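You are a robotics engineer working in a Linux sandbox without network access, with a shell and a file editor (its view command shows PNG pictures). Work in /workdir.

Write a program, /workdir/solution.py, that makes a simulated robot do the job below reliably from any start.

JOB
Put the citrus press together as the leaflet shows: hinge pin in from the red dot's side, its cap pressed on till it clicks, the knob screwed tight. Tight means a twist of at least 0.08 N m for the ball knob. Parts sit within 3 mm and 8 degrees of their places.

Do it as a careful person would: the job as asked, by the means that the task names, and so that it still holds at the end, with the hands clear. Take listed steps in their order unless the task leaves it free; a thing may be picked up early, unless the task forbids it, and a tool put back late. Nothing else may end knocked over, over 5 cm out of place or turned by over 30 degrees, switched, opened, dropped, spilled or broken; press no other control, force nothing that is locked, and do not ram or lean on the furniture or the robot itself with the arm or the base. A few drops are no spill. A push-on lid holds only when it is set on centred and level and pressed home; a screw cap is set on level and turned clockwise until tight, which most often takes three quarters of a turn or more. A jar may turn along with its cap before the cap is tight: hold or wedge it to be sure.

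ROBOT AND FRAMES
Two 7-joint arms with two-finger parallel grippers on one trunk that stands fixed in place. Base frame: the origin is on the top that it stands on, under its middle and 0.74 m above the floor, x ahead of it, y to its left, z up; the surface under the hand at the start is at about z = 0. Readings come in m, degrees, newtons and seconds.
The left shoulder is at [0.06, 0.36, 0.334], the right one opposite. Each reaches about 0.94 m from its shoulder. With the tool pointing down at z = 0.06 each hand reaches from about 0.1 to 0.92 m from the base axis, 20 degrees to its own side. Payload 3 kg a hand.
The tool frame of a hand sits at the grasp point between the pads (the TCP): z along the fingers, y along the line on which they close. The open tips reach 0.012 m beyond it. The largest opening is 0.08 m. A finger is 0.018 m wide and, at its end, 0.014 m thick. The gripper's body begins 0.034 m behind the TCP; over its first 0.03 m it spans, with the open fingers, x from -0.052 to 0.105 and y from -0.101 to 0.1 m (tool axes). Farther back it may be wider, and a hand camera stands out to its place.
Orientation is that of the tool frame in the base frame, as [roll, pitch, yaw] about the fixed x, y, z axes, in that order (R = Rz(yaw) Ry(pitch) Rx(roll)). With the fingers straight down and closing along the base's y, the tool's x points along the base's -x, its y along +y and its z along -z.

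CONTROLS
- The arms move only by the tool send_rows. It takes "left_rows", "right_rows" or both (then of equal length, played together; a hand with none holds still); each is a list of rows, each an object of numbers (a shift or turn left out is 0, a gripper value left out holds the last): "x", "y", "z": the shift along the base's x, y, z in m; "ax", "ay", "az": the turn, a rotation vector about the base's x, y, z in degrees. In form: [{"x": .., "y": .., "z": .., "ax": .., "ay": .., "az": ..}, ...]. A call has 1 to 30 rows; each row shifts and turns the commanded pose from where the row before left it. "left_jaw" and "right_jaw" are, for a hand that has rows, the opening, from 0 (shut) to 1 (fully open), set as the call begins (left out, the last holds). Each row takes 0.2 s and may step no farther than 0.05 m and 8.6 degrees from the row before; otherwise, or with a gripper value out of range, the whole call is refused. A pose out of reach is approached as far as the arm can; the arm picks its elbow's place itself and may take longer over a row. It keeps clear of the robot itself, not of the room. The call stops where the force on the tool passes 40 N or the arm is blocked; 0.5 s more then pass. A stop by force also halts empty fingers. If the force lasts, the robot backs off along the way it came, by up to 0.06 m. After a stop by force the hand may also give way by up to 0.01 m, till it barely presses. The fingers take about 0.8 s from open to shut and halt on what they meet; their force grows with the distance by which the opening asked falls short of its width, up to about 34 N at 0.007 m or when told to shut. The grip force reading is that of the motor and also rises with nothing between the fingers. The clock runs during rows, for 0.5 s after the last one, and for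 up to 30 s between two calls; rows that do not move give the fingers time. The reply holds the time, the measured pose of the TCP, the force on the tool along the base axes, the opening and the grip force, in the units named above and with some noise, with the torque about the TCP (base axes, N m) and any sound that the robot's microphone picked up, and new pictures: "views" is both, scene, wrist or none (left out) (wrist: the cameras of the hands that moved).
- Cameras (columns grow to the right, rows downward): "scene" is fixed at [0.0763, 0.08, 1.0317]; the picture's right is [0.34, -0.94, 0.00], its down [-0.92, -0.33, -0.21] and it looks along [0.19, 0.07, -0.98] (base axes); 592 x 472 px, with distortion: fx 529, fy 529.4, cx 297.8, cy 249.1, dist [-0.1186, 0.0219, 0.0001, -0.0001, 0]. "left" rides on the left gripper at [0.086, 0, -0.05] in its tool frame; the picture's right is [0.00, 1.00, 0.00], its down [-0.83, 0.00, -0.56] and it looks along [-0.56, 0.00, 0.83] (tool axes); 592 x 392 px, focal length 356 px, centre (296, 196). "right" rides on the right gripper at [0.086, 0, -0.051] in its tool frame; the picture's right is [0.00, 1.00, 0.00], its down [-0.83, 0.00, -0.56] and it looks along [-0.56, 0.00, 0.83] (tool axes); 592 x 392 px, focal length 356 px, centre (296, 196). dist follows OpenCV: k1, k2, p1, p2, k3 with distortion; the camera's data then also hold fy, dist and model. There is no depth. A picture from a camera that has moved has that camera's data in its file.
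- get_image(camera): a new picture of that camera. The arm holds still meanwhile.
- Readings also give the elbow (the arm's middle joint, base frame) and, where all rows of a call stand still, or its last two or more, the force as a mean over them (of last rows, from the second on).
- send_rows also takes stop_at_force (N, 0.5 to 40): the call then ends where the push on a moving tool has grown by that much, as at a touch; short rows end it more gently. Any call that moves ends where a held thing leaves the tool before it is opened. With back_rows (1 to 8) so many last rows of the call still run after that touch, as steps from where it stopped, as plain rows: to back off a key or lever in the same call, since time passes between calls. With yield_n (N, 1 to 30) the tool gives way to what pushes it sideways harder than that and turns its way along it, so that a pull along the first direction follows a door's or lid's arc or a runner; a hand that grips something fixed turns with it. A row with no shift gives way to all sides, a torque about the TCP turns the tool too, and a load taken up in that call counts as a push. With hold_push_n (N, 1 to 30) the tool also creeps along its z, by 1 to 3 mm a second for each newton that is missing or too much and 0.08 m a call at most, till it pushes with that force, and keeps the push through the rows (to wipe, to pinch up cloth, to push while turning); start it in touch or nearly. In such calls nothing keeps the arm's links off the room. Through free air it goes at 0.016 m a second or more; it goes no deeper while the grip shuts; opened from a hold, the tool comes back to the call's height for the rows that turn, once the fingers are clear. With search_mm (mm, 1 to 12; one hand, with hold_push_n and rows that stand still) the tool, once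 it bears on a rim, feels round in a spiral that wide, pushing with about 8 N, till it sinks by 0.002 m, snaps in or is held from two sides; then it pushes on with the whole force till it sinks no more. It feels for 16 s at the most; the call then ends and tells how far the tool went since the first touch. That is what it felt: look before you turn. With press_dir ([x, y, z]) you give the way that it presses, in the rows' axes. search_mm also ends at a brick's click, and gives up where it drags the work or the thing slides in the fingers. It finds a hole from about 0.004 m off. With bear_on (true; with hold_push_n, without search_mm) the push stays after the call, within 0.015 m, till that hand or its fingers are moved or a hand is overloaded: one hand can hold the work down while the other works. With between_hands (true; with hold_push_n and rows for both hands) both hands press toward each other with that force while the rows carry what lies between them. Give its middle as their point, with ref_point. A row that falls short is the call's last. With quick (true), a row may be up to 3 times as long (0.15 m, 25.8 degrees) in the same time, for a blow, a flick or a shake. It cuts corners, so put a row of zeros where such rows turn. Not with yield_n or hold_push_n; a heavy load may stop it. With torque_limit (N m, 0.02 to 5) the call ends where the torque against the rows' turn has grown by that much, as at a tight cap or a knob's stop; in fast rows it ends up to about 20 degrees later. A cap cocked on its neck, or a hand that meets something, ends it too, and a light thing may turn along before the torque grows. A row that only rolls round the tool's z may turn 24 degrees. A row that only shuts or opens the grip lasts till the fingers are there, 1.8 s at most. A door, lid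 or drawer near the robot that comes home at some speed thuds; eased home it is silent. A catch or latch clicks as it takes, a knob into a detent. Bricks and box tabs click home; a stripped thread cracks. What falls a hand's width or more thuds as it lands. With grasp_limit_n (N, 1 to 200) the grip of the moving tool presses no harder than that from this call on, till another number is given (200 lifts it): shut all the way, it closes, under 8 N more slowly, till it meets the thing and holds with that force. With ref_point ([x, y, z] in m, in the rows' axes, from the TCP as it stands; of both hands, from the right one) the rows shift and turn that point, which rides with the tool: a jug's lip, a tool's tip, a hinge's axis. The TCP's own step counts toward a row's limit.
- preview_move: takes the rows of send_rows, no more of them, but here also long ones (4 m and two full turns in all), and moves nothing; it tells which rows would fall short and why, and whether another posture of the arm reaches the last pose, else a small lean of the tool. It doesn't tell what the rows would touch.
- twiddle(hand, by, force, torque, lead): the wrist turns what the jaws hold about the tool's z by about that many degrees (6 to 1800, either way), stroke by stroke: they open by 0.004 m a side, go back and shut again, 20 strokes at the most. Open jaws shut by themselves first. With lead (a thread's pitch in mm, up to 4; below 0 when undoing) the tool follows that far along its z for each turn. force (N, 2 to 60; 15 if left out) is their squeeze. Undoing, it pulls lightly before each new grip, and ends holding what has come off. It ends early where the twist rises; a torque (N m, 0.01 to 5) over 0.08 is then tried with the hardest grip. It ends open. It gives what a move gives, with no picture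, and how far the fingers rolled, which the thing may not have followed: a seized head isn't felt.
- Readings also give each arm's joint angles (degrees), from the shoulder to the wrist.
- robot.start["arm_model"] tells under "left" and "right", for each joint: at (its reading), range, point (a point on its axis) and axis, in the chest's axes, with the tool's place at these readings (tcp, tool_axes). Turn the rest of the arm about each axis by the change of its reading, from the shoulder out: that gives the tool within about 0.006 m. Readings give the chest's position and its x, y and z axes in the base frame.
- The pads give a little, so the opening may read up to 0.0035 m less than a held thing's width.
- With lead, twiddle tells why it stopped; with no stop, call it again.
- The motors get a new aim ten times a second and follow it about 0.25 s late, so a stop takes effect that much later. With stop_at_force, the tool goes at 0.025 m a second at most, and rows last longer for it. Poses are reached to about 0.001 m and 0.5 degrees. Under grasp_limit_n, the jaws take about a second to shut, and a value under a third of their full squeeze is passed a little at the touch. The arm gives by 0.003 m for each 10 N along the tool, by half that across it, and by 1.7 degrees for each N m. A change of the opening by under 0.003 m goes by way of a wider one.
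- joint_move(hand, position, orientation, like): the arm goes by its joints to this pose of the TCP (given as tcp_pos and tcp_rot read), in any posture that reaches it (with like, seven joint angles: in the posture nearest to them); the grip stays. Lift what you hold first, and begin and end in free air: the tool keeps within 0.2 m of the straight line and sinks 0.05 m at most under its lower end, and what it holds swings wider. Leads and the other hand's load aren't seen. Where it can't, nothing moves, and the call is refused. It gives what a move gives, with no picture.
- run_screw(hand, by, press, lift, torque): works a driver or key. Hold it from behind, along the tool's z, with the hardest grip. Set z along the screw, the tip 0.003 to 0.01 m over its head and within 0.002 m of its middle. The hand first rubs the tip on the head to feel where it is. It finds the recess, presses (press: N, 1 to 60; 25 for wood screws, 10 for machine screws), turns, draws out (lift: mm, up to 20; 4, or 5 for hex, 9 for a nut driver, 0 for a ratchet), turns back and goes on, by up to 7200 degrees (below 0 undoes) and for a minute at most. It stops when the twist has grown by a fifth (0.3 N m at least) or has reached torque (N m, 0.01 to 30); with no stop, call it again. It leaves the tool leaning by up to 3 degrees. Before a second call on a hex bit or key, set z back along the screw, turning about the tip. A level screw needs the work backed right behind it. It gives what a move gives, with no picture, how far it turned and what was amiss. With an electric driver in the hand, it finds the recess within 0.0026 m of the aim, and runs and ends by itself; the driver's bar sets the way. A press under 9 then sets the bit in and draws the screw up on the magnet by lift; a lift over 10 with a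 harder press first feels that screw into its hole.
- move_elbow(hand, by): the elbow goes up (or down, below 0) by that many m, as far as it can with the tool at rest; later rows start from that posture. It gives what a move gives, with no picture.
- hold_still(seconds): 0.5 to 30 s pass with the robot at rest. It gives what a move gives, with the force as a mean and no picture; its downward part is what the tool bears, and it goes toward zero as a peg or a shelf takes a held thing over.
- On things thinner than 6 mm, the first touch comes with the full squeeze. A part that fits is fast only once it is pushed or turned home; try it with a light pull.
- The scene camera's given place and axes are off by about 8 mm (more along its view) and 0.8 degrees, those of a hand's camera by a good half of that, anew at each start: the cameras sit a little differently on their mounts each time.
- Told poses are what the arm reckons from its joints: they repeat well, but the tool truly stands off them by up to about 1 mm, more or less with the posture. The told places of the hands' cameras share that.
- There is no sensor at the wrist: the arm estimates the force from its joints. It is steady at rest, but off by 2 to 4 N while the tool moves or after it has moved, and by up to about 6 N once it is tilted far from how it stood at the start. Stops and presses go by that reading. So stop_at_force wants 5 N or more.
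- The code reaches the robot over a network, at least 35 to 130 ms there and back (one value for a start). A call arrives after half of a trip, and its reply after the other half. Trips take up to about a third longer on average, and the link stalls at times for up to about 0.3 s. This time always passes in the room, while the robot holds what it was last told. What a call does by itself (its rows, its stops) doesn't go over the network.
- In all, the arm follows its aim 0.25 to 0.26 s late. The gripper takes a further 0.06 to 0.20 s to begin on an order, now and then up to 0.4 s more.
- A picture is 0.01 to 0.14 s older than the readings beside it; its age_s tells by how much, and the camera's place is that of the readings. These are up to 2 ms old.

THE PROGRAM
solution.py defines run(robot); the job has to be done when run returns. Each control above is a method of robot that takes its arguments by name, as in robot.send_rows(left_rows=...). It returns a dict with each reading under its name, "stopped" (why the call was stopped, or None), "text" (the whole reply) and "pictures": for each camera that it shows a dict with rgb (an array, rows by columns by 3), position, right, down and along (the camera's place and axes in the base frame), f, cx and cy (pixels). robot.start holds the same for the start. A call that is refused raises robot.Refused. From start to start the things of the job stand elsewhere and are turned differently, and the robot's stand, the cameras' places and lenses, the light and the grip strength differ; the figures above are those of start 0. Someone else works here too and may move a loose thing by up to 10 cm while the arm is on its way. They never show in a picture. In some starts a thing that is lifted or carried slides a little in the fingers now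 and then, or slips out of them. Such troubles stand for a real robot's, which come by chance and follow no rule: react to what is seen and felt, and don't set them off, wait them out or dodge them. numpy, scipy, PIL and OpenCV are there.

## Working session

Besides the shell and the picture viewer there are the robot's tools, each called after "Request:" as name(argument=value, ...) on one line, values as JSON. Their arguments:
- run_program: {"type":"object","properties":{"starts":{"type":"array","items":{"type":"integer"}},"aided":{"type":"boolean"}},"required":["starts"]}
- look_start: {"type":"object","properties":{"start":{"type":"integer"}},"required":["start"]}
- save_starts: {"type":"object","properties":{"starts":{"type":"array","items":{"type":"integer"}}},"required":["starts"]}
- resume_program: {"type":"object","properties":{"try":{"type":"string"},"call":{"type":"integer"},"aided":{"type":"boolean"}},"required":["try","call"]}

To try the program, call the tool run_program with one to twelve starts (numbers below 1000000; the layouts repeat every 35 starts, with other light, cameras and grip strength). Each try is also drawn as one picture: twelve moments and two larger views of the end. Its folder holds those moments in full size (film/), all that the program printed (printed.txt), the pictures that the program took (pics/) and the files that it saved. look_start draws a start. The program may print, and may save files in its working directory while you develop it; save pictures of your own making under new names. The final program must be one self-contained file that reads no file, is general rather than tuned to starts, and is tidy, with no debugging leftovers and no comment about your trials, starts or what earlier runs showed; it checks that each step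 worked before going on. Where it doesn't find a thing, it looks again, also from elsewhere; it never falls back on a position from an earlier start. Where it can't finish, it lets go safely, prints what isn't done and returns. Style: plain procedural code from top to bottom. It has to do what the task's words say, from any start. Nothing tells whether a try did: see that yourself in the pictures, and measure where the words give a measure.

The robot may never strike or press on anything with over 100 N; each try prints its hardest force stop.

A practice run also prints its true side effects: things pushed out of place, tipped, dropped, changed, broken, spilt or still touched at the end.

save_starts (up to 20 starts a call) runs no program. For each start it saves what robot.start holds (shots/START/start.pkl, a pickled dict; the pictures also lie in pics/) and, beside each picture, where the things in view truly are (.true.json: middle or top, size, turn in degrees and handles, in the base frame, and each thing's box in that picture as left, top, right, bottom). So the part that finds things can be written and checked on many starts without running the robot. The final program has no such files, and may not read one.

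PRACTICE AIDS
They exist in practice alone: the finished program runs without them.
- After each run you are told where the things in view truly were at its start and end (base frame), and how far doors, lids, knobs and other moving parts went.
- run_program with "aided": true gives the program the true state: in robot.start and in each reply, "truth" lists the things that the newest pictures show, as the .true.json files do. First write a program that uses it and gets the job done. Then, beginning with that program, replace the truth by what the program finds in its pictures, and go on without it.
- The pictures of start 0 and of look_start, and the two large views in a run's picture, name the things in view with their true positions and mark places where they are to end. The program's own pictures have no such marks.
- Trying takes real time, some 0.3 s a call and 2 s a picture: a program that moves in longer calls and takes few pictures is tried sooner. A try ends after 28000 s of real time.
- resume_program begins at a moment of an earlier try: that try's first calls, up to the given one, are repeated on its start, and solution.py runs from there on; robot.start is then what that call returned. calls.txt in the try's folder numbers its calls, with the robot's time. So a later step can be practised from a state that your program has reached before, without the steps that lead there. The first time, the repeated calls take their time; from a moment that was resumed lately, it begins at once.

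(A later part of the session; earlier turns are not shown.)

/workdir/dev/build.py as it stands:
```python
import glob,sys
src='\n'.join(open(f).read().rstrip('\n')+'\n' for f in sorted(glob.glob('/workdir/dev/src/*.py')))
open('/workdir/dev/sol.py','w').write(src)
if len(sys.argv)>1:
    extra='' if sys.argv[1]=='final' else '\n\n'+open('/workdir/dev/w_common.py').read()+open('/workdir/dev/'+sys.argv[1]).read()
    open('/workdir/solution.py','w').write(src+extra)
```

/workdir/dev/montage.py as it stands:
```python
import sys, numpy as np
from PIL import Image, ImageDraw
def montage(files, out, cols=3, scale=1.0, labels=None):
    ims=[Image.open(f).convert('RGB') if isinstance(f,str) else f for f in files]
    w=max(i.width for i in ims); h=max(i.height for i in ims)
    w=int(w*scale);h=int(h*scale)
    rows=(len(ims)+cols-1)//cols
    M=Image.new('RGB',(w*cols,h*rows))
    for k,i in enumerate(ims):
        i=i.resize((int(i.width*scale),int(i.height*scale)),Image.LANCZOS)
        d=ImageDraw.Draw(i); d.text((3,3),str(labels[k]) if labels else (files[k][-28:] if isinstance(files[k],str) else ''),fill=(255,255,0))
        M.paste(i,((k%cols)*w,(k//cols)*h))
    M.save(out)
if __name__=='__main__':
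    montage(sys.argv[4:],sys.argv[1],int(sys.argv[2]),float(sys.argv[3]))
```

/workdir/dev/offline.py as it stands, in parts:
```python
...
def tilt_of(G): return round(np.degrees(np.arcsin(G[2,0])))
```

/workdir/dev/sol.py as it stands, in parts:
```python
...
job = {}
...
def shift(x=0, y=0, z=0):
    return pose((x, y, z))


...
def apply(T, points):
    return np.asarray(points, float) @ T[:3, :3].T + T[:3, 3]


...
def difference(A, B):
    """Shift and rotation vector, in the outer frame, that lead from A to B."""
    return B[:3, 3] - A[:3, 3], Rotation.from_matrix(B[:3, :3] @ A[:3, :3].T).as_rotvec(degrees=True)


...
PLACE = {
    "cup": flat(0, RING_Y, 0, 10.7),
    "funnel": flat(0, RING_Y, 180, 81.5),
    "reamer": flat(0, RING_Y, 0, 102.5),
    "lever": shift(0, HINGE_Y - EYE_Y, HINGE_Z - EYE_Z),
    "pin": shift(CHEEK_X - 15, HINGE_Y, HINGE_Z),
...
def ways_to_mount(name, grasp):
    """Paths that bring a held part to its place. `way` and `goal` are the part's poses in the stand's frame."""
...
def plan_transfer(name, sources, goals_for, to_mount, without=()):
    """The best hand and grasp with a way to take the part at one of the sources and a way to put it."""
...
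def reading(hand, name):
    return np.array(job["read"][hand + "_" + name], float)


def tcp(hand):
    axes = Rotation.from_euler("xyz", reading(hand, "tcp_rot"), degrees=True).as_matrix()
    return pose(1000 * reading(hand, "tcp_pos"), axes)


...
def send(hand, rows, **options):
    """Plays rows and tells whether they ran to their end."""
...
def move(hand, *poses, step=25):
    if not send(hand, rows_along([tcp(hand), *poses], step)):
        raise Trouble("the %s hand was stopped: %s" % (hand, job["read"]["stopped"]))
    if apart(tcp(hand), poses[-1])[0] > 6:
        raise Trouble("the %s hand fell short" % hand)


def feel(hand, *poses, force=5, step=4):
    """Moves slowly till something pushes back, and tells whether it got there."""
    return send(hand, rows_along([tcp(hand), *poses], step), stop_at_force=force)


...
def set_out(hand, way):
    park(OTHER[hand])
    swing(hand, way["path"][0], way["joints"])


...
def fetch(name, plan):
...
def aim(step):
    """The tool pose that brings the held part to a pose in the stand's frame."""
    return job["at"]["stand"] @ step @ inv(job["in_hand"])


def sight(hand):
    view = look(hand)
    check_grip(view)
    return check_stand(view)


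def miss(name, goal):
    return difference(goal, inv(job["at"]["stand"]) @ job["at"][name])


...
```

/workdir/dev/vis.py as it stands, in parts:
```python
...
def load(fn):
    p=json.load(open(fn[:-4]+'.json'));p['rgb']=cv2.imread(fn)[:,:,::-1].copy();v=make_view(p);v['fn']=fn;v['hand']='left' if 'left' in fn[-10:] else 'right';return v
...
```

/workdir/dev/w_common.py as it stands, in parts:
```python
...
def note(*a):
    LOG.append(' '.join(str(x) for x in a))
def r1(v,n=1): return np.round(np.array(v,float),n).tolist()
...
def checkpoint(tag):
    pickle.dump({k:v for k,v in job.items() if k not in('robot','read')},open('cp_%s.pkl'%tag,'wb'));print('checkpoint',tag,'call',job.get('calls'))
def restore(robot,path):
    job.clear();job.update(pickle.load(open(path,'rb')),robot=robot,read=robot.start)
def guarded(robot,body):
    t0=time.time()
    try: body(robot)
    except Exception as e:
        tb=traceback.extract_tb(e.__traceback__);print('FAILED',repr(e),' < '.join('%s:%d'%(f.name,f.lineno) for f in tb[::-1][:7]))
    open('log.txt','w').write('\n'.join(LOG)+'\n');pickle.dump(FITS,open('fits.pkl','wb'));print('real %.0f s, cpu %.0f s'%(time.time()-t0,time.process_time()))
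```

View /workdir/dev/m1.png

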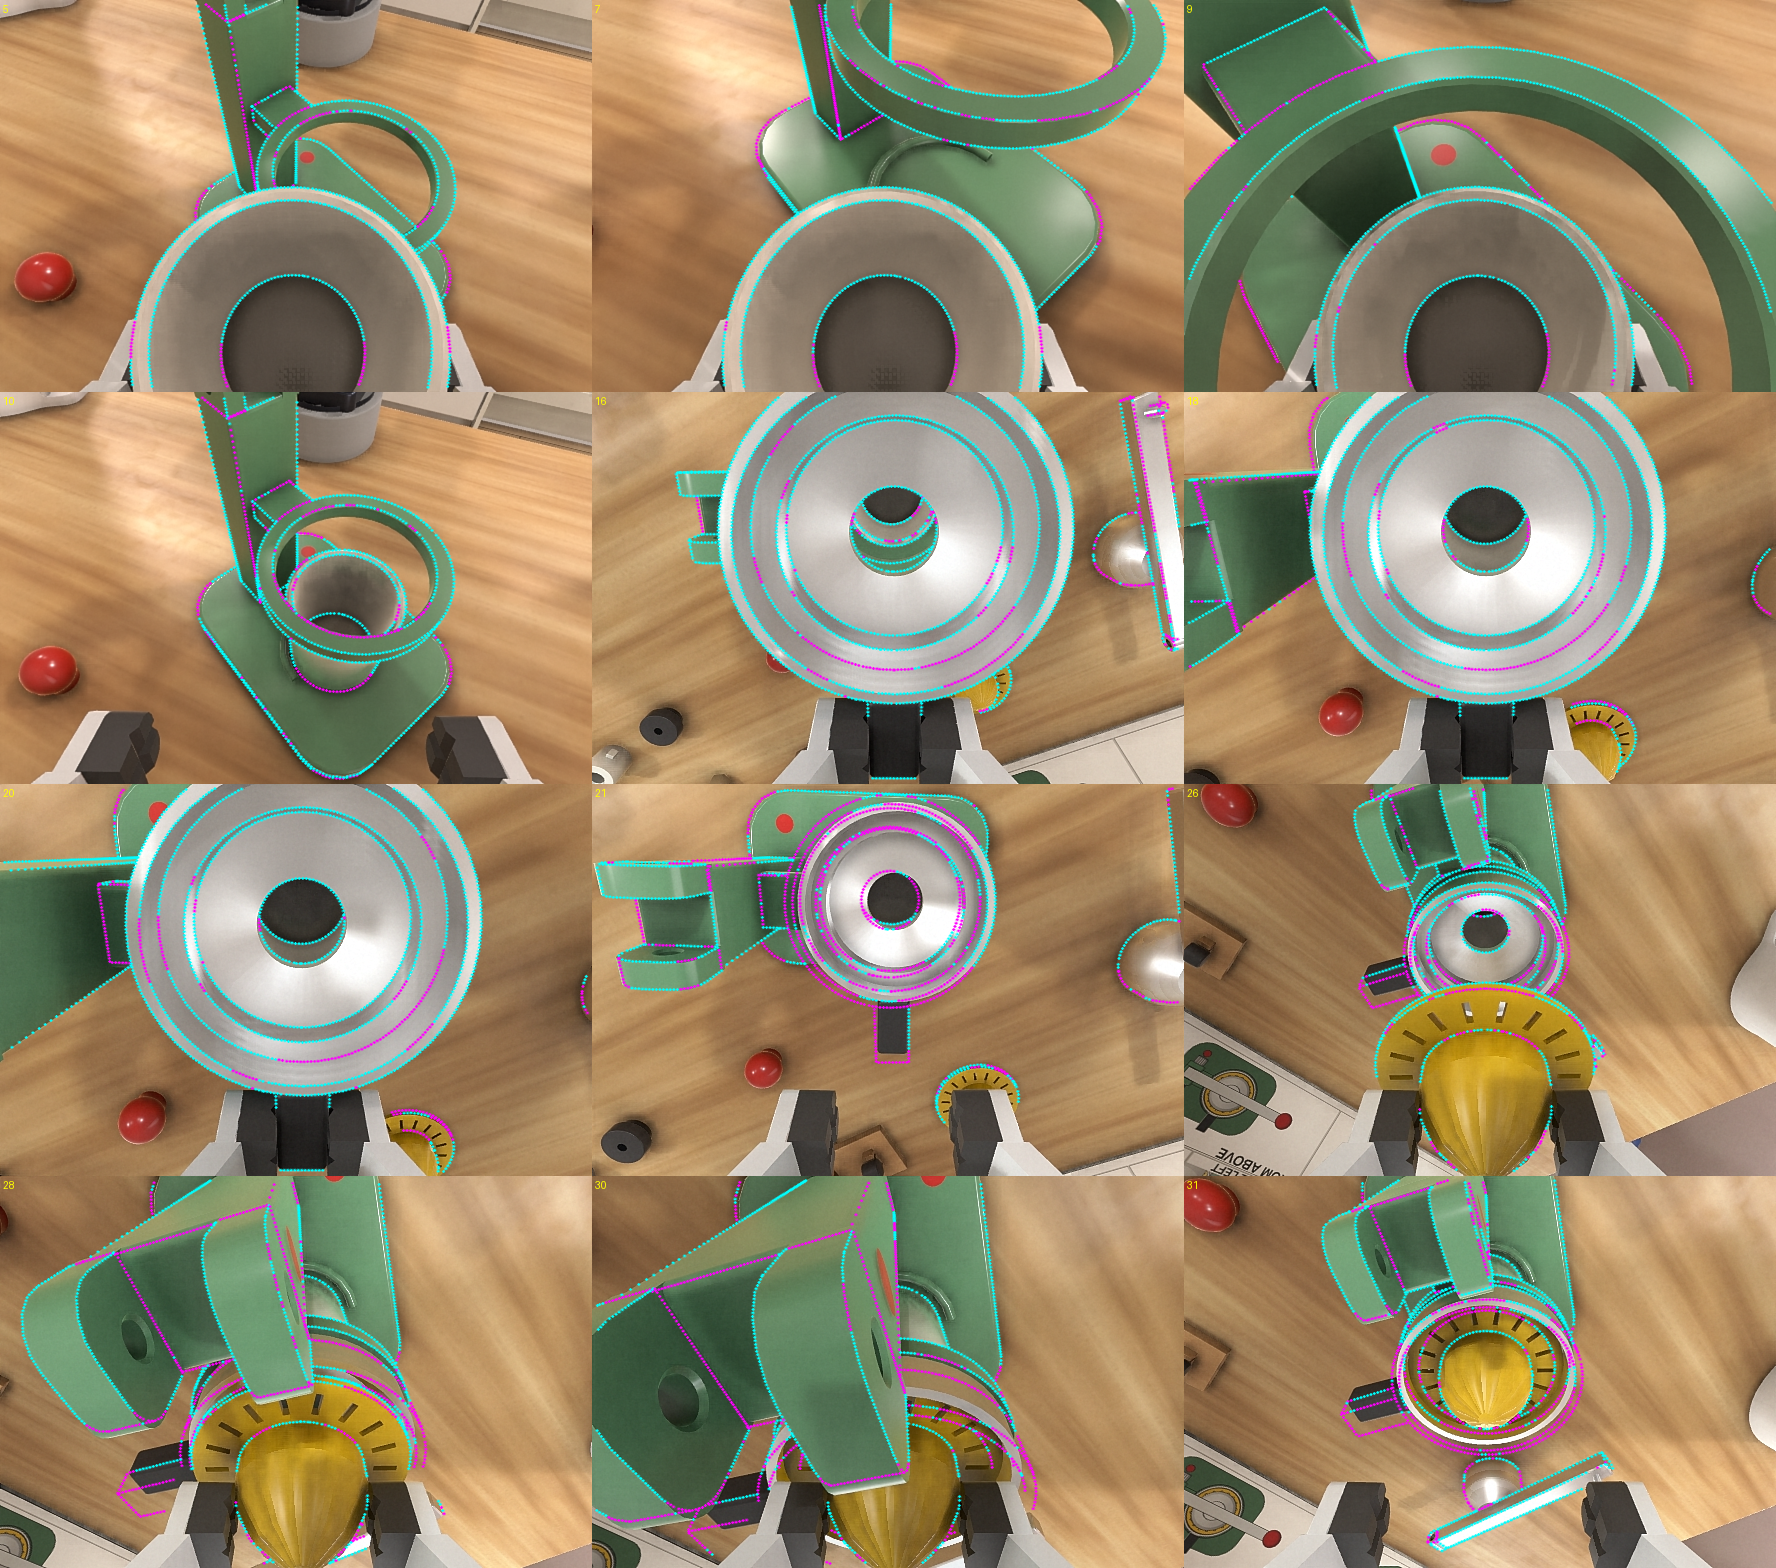

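```bash
cd /workdir/dev && cat bundle.py | head -70; cat > w_pin.py <<'EOF'
def creep(hand, poses, point):
    for T in poses:
        step, turn = difference(tcp(hand), T)
        if np.linalg.norm(turn) < 0.6:
            step, turn = apply(T, point) - apply(tcp(hand), point), np.zeros(3)
        send(hand, np.round([np.concatenate([step, turn])/2]*2, 1))
        print('  err', r1((apply(tcp(hand), point)-apply(T, point))@job['at']['stand'][:3,:3],2), r1(difference(T,tcp(hand))[1]), 'F', r1(reading(hand,'ft_force')@job['at']['stand'][:3,:3]))
def body(robot):
    restore(robot,'/workdir/runs/014_start12/cp_lever_done.pkl')
    for n in job['mounted'][1:]: job['at'][n]=job['at']['stand']@PLACE[n]
    name='pin'
    plan=plan_transfer(name,[job['at'][name]],lambda g:ways_to_mount(name,g),True)
    note('PLAN',name,plan['hand'],offline.tilt_of(plan['grasp']),plan['cost'])
    fetch(name,plan);hand,put=plan['hand'],plan['put']
    set_out(hand,put)
    high,outside,_=put['way'];goal=put['goal']
    move(hand,aim(high));sight(hand)
    move(hand,aim(shift(62)@goal));sight(hand)
    job['plan']=plan;checkpoint('pin_near')
    tip=apply(job['in_hand'],(-27,0,0))
    creep(hand,[aim(shift(d)@goal) for d in(58,55,52,49)],tip);sight(hand);tip=apply(job['in_hand'],(-27,0,0))
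    creep(hand,[aim(shift(d)@goal) for d in(46.5,44)],tip);sight(hand);print(r1(miss(name,goal),2))
    for d in(38,30,20,12,4,0):
        ok=feel(hand,aim(shift(d)@goal),force=5,step=1.5)
        S=job['at']['stand'];sight(hand);print(d,ok,r1(miss(name,goal),2),'F',r1(reading(hand,'ft_force')@S[:3,:3]),'stand moved',r1(difference(S,job['at']['stand'])[0]))
        if not ok: break
    checkpoint('pin_in')
def run(robot): guarded(robot,body)
EOF
python3 build.py w_pin.py
```

```text
from shapes import *
import pickle
from PIL import Image
from montage import montage
def bundle(views,objs,shape_free,sigmas,X=None,verbose=True):
    # objs: name -> (kind, T, free dofs sigma6); views have 'grp' and 'see'
    P={k:dict(v[1]) for k,v in SH.items()}
    prior={}
    for i,v in enumerate(views):
        for j in range(6): prior[('cam',v['grp'],j)]=4 if j<3 else .5; prior[('view',i,j)]=0.25 if j<3 else .04
        prior[('f',v['grp'])]=0.01
    for n,(k,T,sg) in objs.items():
        for j in range(6):
            if sg[j]: prior[('obj',n,j)]=sg[j]
    for k in shape_free:
        for q in P[k]: prior[('shape',k,q)]=2. if q!='ga' else 10
    keys=list(prior);X=dict(X or {});
    for k in keys: X.setdefault(k,0.)
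    def cam(X,i): v=views[i];return v['C']@nudge([X[('cam',v['grp'],j)]+X[('view',i,j)] for j in range(6)])
    def pose(X,n): return objs[n][1]@nudge([X.get(('obj',n,j),0) for j in range(6)])
    def pieces(X,k): return SH[k][0]({q:P[k][q]+X.get(('shape',k,q),0) for q in P[k]})
    for v in views: v.setdefault('f0',v['f'])
    for sg in sigmas:
        M={k:solid(pieces(X,k)) for k in {o[0] for o in objs.values()}}
        dV={(k,q):verts(pieces({**X,('shape',k,q):X[('shape',k,q)]+.01},k)) for k in shape_free for q in P[k]}
        Js=[];rs=[];ws=[]
        for i,v in enumerate(views):
            v['f']=v['f0']*(1+X[('f',v['grp'])]);C=cam(X,i)
            for n in v['see']:
                k=objs[n][0];T=pose(X,n);o=outline(v,C,M[k],T,[(M[objs[m][0]],pose(X,m)) for m in v['see'] if m!=n],3)
                ok=~((o['uv'][:,1]>298)&(abs(o['uv'][:,0]-296)>120));o={a:b[ok] for a,b in o.items()}
                if len(o['uv'])<5: continue
                d,w=find_edges(v,o['uv'],o['n'],sg)
                def pr(V,T,C,vv=v): return ((project(vv,C,ap(T,V[o['E'][:,0]]*(1-o['t'])+V[o['E'][:,1]]*o['t']))[0]-o['uv'])*o['n']).sum(1)/.01
                J=np.zeros((len(d),len(keys)),np.float32)
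                for c,key in enumerate(keys):
                    if key[:2] in(('cam',v['grp']),('view',i)): J[:,c]=pr(M[k]['V'],T,cam({**X,key:X[key]+.01},i))
                    elif key[:2]==('obj',n): J[:,c]=pr(M[k]['V'],pose({**X,key:X[key]+.01},n),C)
                    elif key[:2]==('shape',k): J[:,c]=pr(dV[key[1:]],T,C)
                    elif key==('f',v['grp']): J[:,c]=pr(M[k]['V'],T,C,{**v,'f':v['f']+.01*v['f0']})
                Js.append(J);rs.append(d);ws.append(w)
        J=np.vstack(Js).astype(float);r=np.concatenate(rs);w=np.concatenate(ws);x=np.array([X[k] for k in keys]);pw=1/np.array([prior[k] for k in keys])**2;dx=np.zeros(len(keys))
        for it in range(4):
            e=r-J@dx;W=w/(1+(e/(0.6*sg))**2)**2/(4*max(sg,1)**2)
            H=(J*W[:,None]).T@J+np.diag(pw);dx=np.linalg.solve(H,J.T@(W*r)-pw*x)
        for k,d in zip(keys,dx): X[k]+=d
        if verbose: print(sg,len(r),'inl %.2f'%((w*(abs(e)<0.7)).sum()/w.sum()),end='; ')
    sd=dict(zip(keys,np.sqrt(np.diag(np.linalg.inv(H)))))
    M={k:solid(pieces(X,k)) for k in {o[0] for o in objs.values()}}
    print()
    for g in {v['grp'] for v in views}: print('cam',g,np.round([X[('cam',g,j)] for j in range(6)],2),np.round([sd[('cam',g,j)] for j in range(6)],2),'f',round(X[('f',g)],4))
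    for n in objs: print(n,np.round([X.get(('obj',n,j),0) for j in range(6)],2))
    for k in shape_free: print(k,' '.join('%s=%.1f%s'%(q,P[k][q]+X[('shape',k,q)],'?' if sd[('shape',k,q)]>.6 else '') for q in P[k]))
    return X,[(v,cam(X,i),[(M[objs[n][0]],pose(X,n)) for n in v['see']]) for i,v in enumerate(views)]
def show(res,out,cols=3,k=1):
    montage([Image.fromarray(draw(v,C,sc,k)) for v,C,sc in res],out,cols,1,[v['fn'][-24:] for v,_,_ in res])
def flat(x,y,yaw,z=0): return T_of([x,y,z],rv([0,0,yaw]))
```

Request:
resume_program(try="014_start12", call=148)

```text
start 12: the program ran to its end; ended at 300 s after 42 calls; force stops 0; side effects: cp pin is still touched; picture: runs/015_start12/film.png
truly, at the start (base frame, m): green press stand middle [0.213, 0.081, 0.08], turned 154.0 degrees; juice cup middle [0.281, 0.397, 0.031], turned -148.0 degrees; juice funnel middle [0.43, 0.365, 0.016], turned -171.0 degrees; reamer cone middle [0.413, 0.087, 0.018], turned -56.0 degrees; press lever middle [0.329, 0.252, 0.031], turned -94.0 degrees; hinge pin middle [0.433, -0.069, 0.02], turned -74.0 degrees; pin cap middle [0.428, -0.017, 0.02], turned 72.0 degrees; ball knob middle [0.304, -0.052, 0.015], turned 48.0 degrees; citrus press leaflet middle [0.617, 0.183, 0.133], turned -92.0 degrees; pin rest middle [0.431, -0.051, 0.01], turned -85.0 degrees; hexagon drive nut middle [0.41, -0.2, 0.007], turned -80.0 degrees; guide bush middle [0.32, -0.2, 0.009], turned -90.0 degrees; brass band middle [0.43, -0.285, 0.004], turned -90.0 degrees
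truly, at the end (base frame, m): green press stand middle [0.214, 0.08, 0.08], turned 154.0 degrees; juice cup middle [0.221, 0.094, 0.043], turned 174.0 degrees; juice funnel middle [0.232, 0.088, 0.098], turned -24.0 degrees; reamer cone middle [0.22, 0.093, 0.121], turned 139.0 degrees; press lever middle [0.229, 0.113, 0.137], turned 155.0 degrees; hinge pin middle [0.189, 0.034, 0.149], turned -112.0 degrees; pin cap middle [0.428, -0.017, 0.02], turned 73.0 degrees; pin rest middle [0.431, -0.051, 0.01], turned -85.0 degrees; guide bush middle [0.32, -0.2, 0.009], turned -90.0 degrees; hexagon drive nut middle [0.41, -0.2, 0.007], turned -80.0 degrees; burr ring middle [0.335, -0.28, 0.014], turned -55.0 degrees
checkpoint pin_near call 170
  err [-0.13, 0.49, -0.02] [0.3, -0.1, 0.1] F [-0.3, -0.3, 0.0]
  err [0.56, -0.7, -0.02] [0.3, -0.1, 0.1] F [1.2, 1.7, 1.6]
  err [-0.2, 0.75, -0.42] [0.3, -0.1, 0.1] F [1.9, 0.4, 0.1]
  err [-0.18, -0.19, 0.68] [0.3, -0.1, 0.1] F [-0.1, 1.2, 0.8]
  err [0.15, -0.69, -0.72] [-0.3, 0.4, 0.3] F [-0.0, 2.8, 0.8]
  err [-0.26, 0.01, 0.78] [-0.2, 0.3, 0.2] F [1.6, 1.1, 0.0]
[[44.46, 0.41, 0.99], [0.44, -0.24, 0.49]]
38 True [[38.33, 0.33, -0.89], [0.21, 0.3, 0.17]] F [1.7, 0.3, 0.0] stand moved [0.4, -0.1, 0.4]
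30 True [[27.7, 0.25, 0.95], [-0.16, -0.58, 0.27]] F [0.8, 1.7, -0.6] stand moved [-2.2, 1.0, -1.1]
20 True [[21.28, -0.0, -0.4], [-0.21, -0.24, -0.13]] F [2.5, 2.5, 0.7] stand moved [1.5, -0.9, 0.7]
12 True [[13.71, 0.15, -0.78], [0.04, 0.42, -0.46]] F [1.0, 0.9, 0.1] stand moved [1.2, -0.3, 0.5]
4 True [[4.12, -0.41, -1.49], [-0.01, -1.52, 0.59]] F [1.4, 0.6, -3.1] stand moved [0.1, -0.2, -0.2]
0 False [[3.32, -0.75, -1.63], [0.23, -1.7, -0.15]] F [0.2, 2.8, -2.7] stand moved [0.3, -0.8, -0.0]
checkpoint pin_in call 190
real 134 s, cpu 8 s
```

```bash
cd /workdir/dev && grep "FIT" ../runs/015_start12/log.txt | cut -c1-330 | head -16; python3 showfit.py 015_start12 1 0 1 2 4 6 10 14 18 22
```

```text
   FIT0 locate {'pin': [0.89, -0.15, -0.1, -0.0, 0.1, -0.21], 'slack': [0.01, -0.0, 0.06, 0.0, 0.0, -0.0]} {'pin': 0.65}
   FIT1 locate {'pin': [-0.09, 0.1, -0.02, -0.0, -0.21, 0.32], 'slack': [0.0, 0.0, 0.01, 0.0, -0.0, -0.0]} {'pin': 0.57}
   FIT2 check_grip {'pin': [0.41, 0.07, -0.33, -0.04, 0.39, 0.09]} {'pin': 0.68}
   FIT3 check_grip {'pin': [0.36, 0.01, -0.09, -0.02, 0.28, -0.03]} {'pin': 0.61}
   FIT4 check_stand {'stand': [0.0, 0.0, 0.0, 0.0, 0.0, 0.0], 'slack': [0.0, 0.0, 0.0, 0.0, 0.0, 0.0], 'cup': [0.0, 0.0, 0.0, 0.0, 0.0, 0.0], 'funnel': [0.0, 0.0, 0.0, 0.0, 0.0, 0.0], 'reamer': [0.0, 0.0, 0.0, 0.0, 0.0, 0.0], 'lever': [0.0, 0.0, 0.0, 0.0, 0.0, 0.0]} {'stand': 0.0, 'cup': 0.0, 'funnel': 0.0, 'reamer': 0.0, 'lever
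   FIT5 check_grip {'pin': [-0.09, 0.0, -0.04, -0.0, -0.18, -0.0]} {'pin': 0.62}
   FIT6 check_stand {'stand': [2.15, 1.59, 0.0, 0.0, -0.0, 1.51], 'slack': [-0.22, -0.15, -0.65, -0.01, 0.0, 0.0], 'cup': [0.0, 0.0, 0.0, 0.0, 0.0, 0.0], 'funnel': [-0.39, -0.15, 0.0, 0.01, -0.04, 0.05], 'reamer': [0.13, 0.02, 0.0, 0.0, -0.0, 0.0], 'lever': [0.19, 0.1, -0.01, -0.1, 0.06, -0.1]} {'stand': 0.49, 'cup': 0.0, 'funne
   FIT7 check_grip {'pin': [-1.47, -0.01, 0.94, 0.01, 0.81, 0.02]} {'pin': 0.74}
   FIT8 check_stand {'stand': [-1.54, 0.16, 0.0, 0.0, -0.0, -1.35], 'slack': [-0.22, -0.26, -0.94, -0.01, 0.02, -0.0], 'cup': [0.0, 0.0, 0.0, 0.0, 0.0, 0.0], 'funnel': [0.0, 0.0, 0.0, 0.0, 0.0, 0.0], 'reamer': [0.0, 0.0, 0.0, 0.0, 0.0, 0.0], 'lever': [0.42, -0.41, -0.14, -0.46, 0.13, -0.11]} {'stand': 0.7, 'cup': 0.0, 'funnel': 
   FIT9 check_grip {'pin': [-0.77, -0.0, 0.41, -0.02, -0.06, -0.05]} {'pin': 0.71}
   FIT10 check_stand {'stand': [0.02, -0.17, 0.0, 0.0, -0.0, -0.15], 'slack': [-0.22, -0.21, -0.75, -0.01, 0.02, -0.0], 'cup': [0.0, 0.0, 0.0, 0.0, 0.0, 0.0], 'funnel': [0.0, 0.0, 0.0, 0.0, 0.0, 0.0], 'reamer': [0.0, 0.0, 0.0, 0.0, 0.0, 0.0], 'lever': [0.35, 0.01, 0.07, 0.02, 0.16, -0.05]} {'stand': 0.48, 'cup': 0.0, 'funnel': 0
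   FIT11 check_grip {'pin': [-0.08, -0.01, 0.04, 0.02, 0.05, 0.01]} {'pin': 0.71}
   FIT12 check_stand {'stand': [-0.41, -0.11, 0.0, 0.0, -0.0, -0.06], 'slack': [-0.31, -0.31, -1.13, 0.0, 0.0, -0.0], 'cup': [0.0, 0.0, 0.0, 0.0, 0.0, 0.0], 'funnel': [0.0, 0.0, 0.0, 0.0, 0.0, 0.0], 'reamer': [0.0, 0.0, 0.0, 0.0, 0.0, 0.0], 'lever': [0.4, -0.08, 0.07, -0.2, 0.15, -0.13]} {'stand': 0.59, 'cup': 0.0, 'funnel': 0.0
   FIT13 check_grip {'pin': [0.38, 0.0, -0.15, 0.01, -0.66, 0.05]} {'pin': 0.71}
   FIT14 check_stand {'stand': [2.34, 0.03, 0.0, 0.0, -0.0, -0.29], 'slack': [-0.08, -0.04, -0.12, -0.0, -0.01, 0.0], 'cup': [0.0, 0.0, 0.0, 0.0, 0.0, 0.0], 'funnel': [0.08, -0.06, -0.01, 0.02, 0.01, 0.01], 'reamer': [0.0, 0.0, 0.0, 0.0, 0.0, 0.0], 'lever': [-0.58, -0.33, -0.38, 0.14, -0.19, 0.44]} {'stand': 0.28, 'cup': 0.0, 'f
   FIT15 check_grip {'pin': [0.11, -0.01, -0.07, 0.01, 0.25, -0.05]} {'pin': 0.8}
```

View /workdir/dev/m1.png

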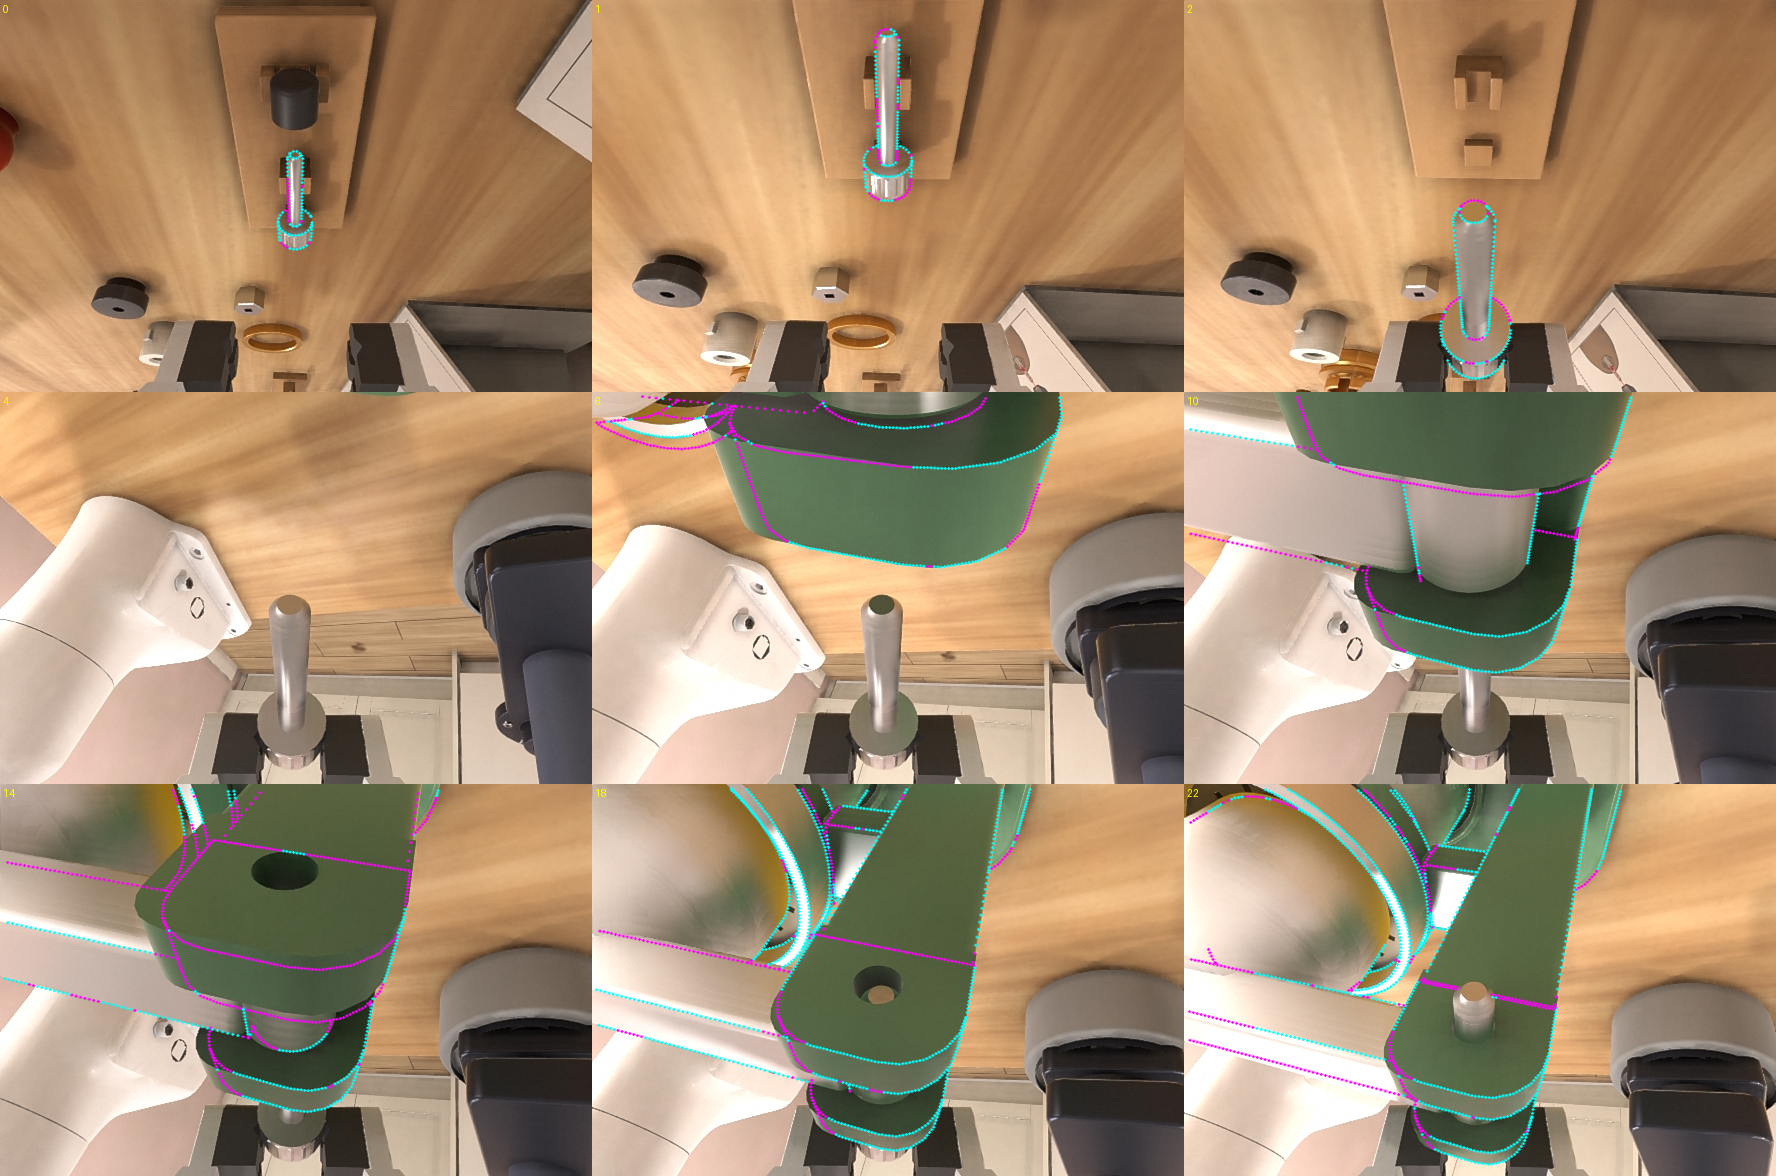

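```bash
cd /workdir/dev && cat > t_crop.py <<'EOF'
import sys,pickle,glob,cv2,numpy as np
from PIL import Image
from montage import montage
ims=[];k=float(sys.argv[1])
for a in sys.argv[2:]:
    run,i,*c=a.split(':');v=pickle.load(open(glob.glob('/workdir/runs/'+run+'*/fits.pkl')[0],'rb'))[int(i)][0][0]
    x0,y0,x1,y1=[int(x) for x in c[0].split(',')] if c else (0,0,592,392)
    im=(255*(v['rgb'][y0:y1,x0:x1]/255.)**.7).astype(np.uint8)
    ims.append(Image.fromarray(cv2.resize(im,None,fx=k,fy=k,interpolation=cv2.INTER_CUBIC)))
montage(ims,'m1.png',min(len(ims),max(1,1900//max(i.width for i in ims))),1,sys.argv[2:])
EOF
python3 t_crop.py 2.2 015:14:110,0,430,340 015:18:130,60,450,392 014:30:0,0,320,340 014:28:0,0,320,250
```

```text
(no output)
```

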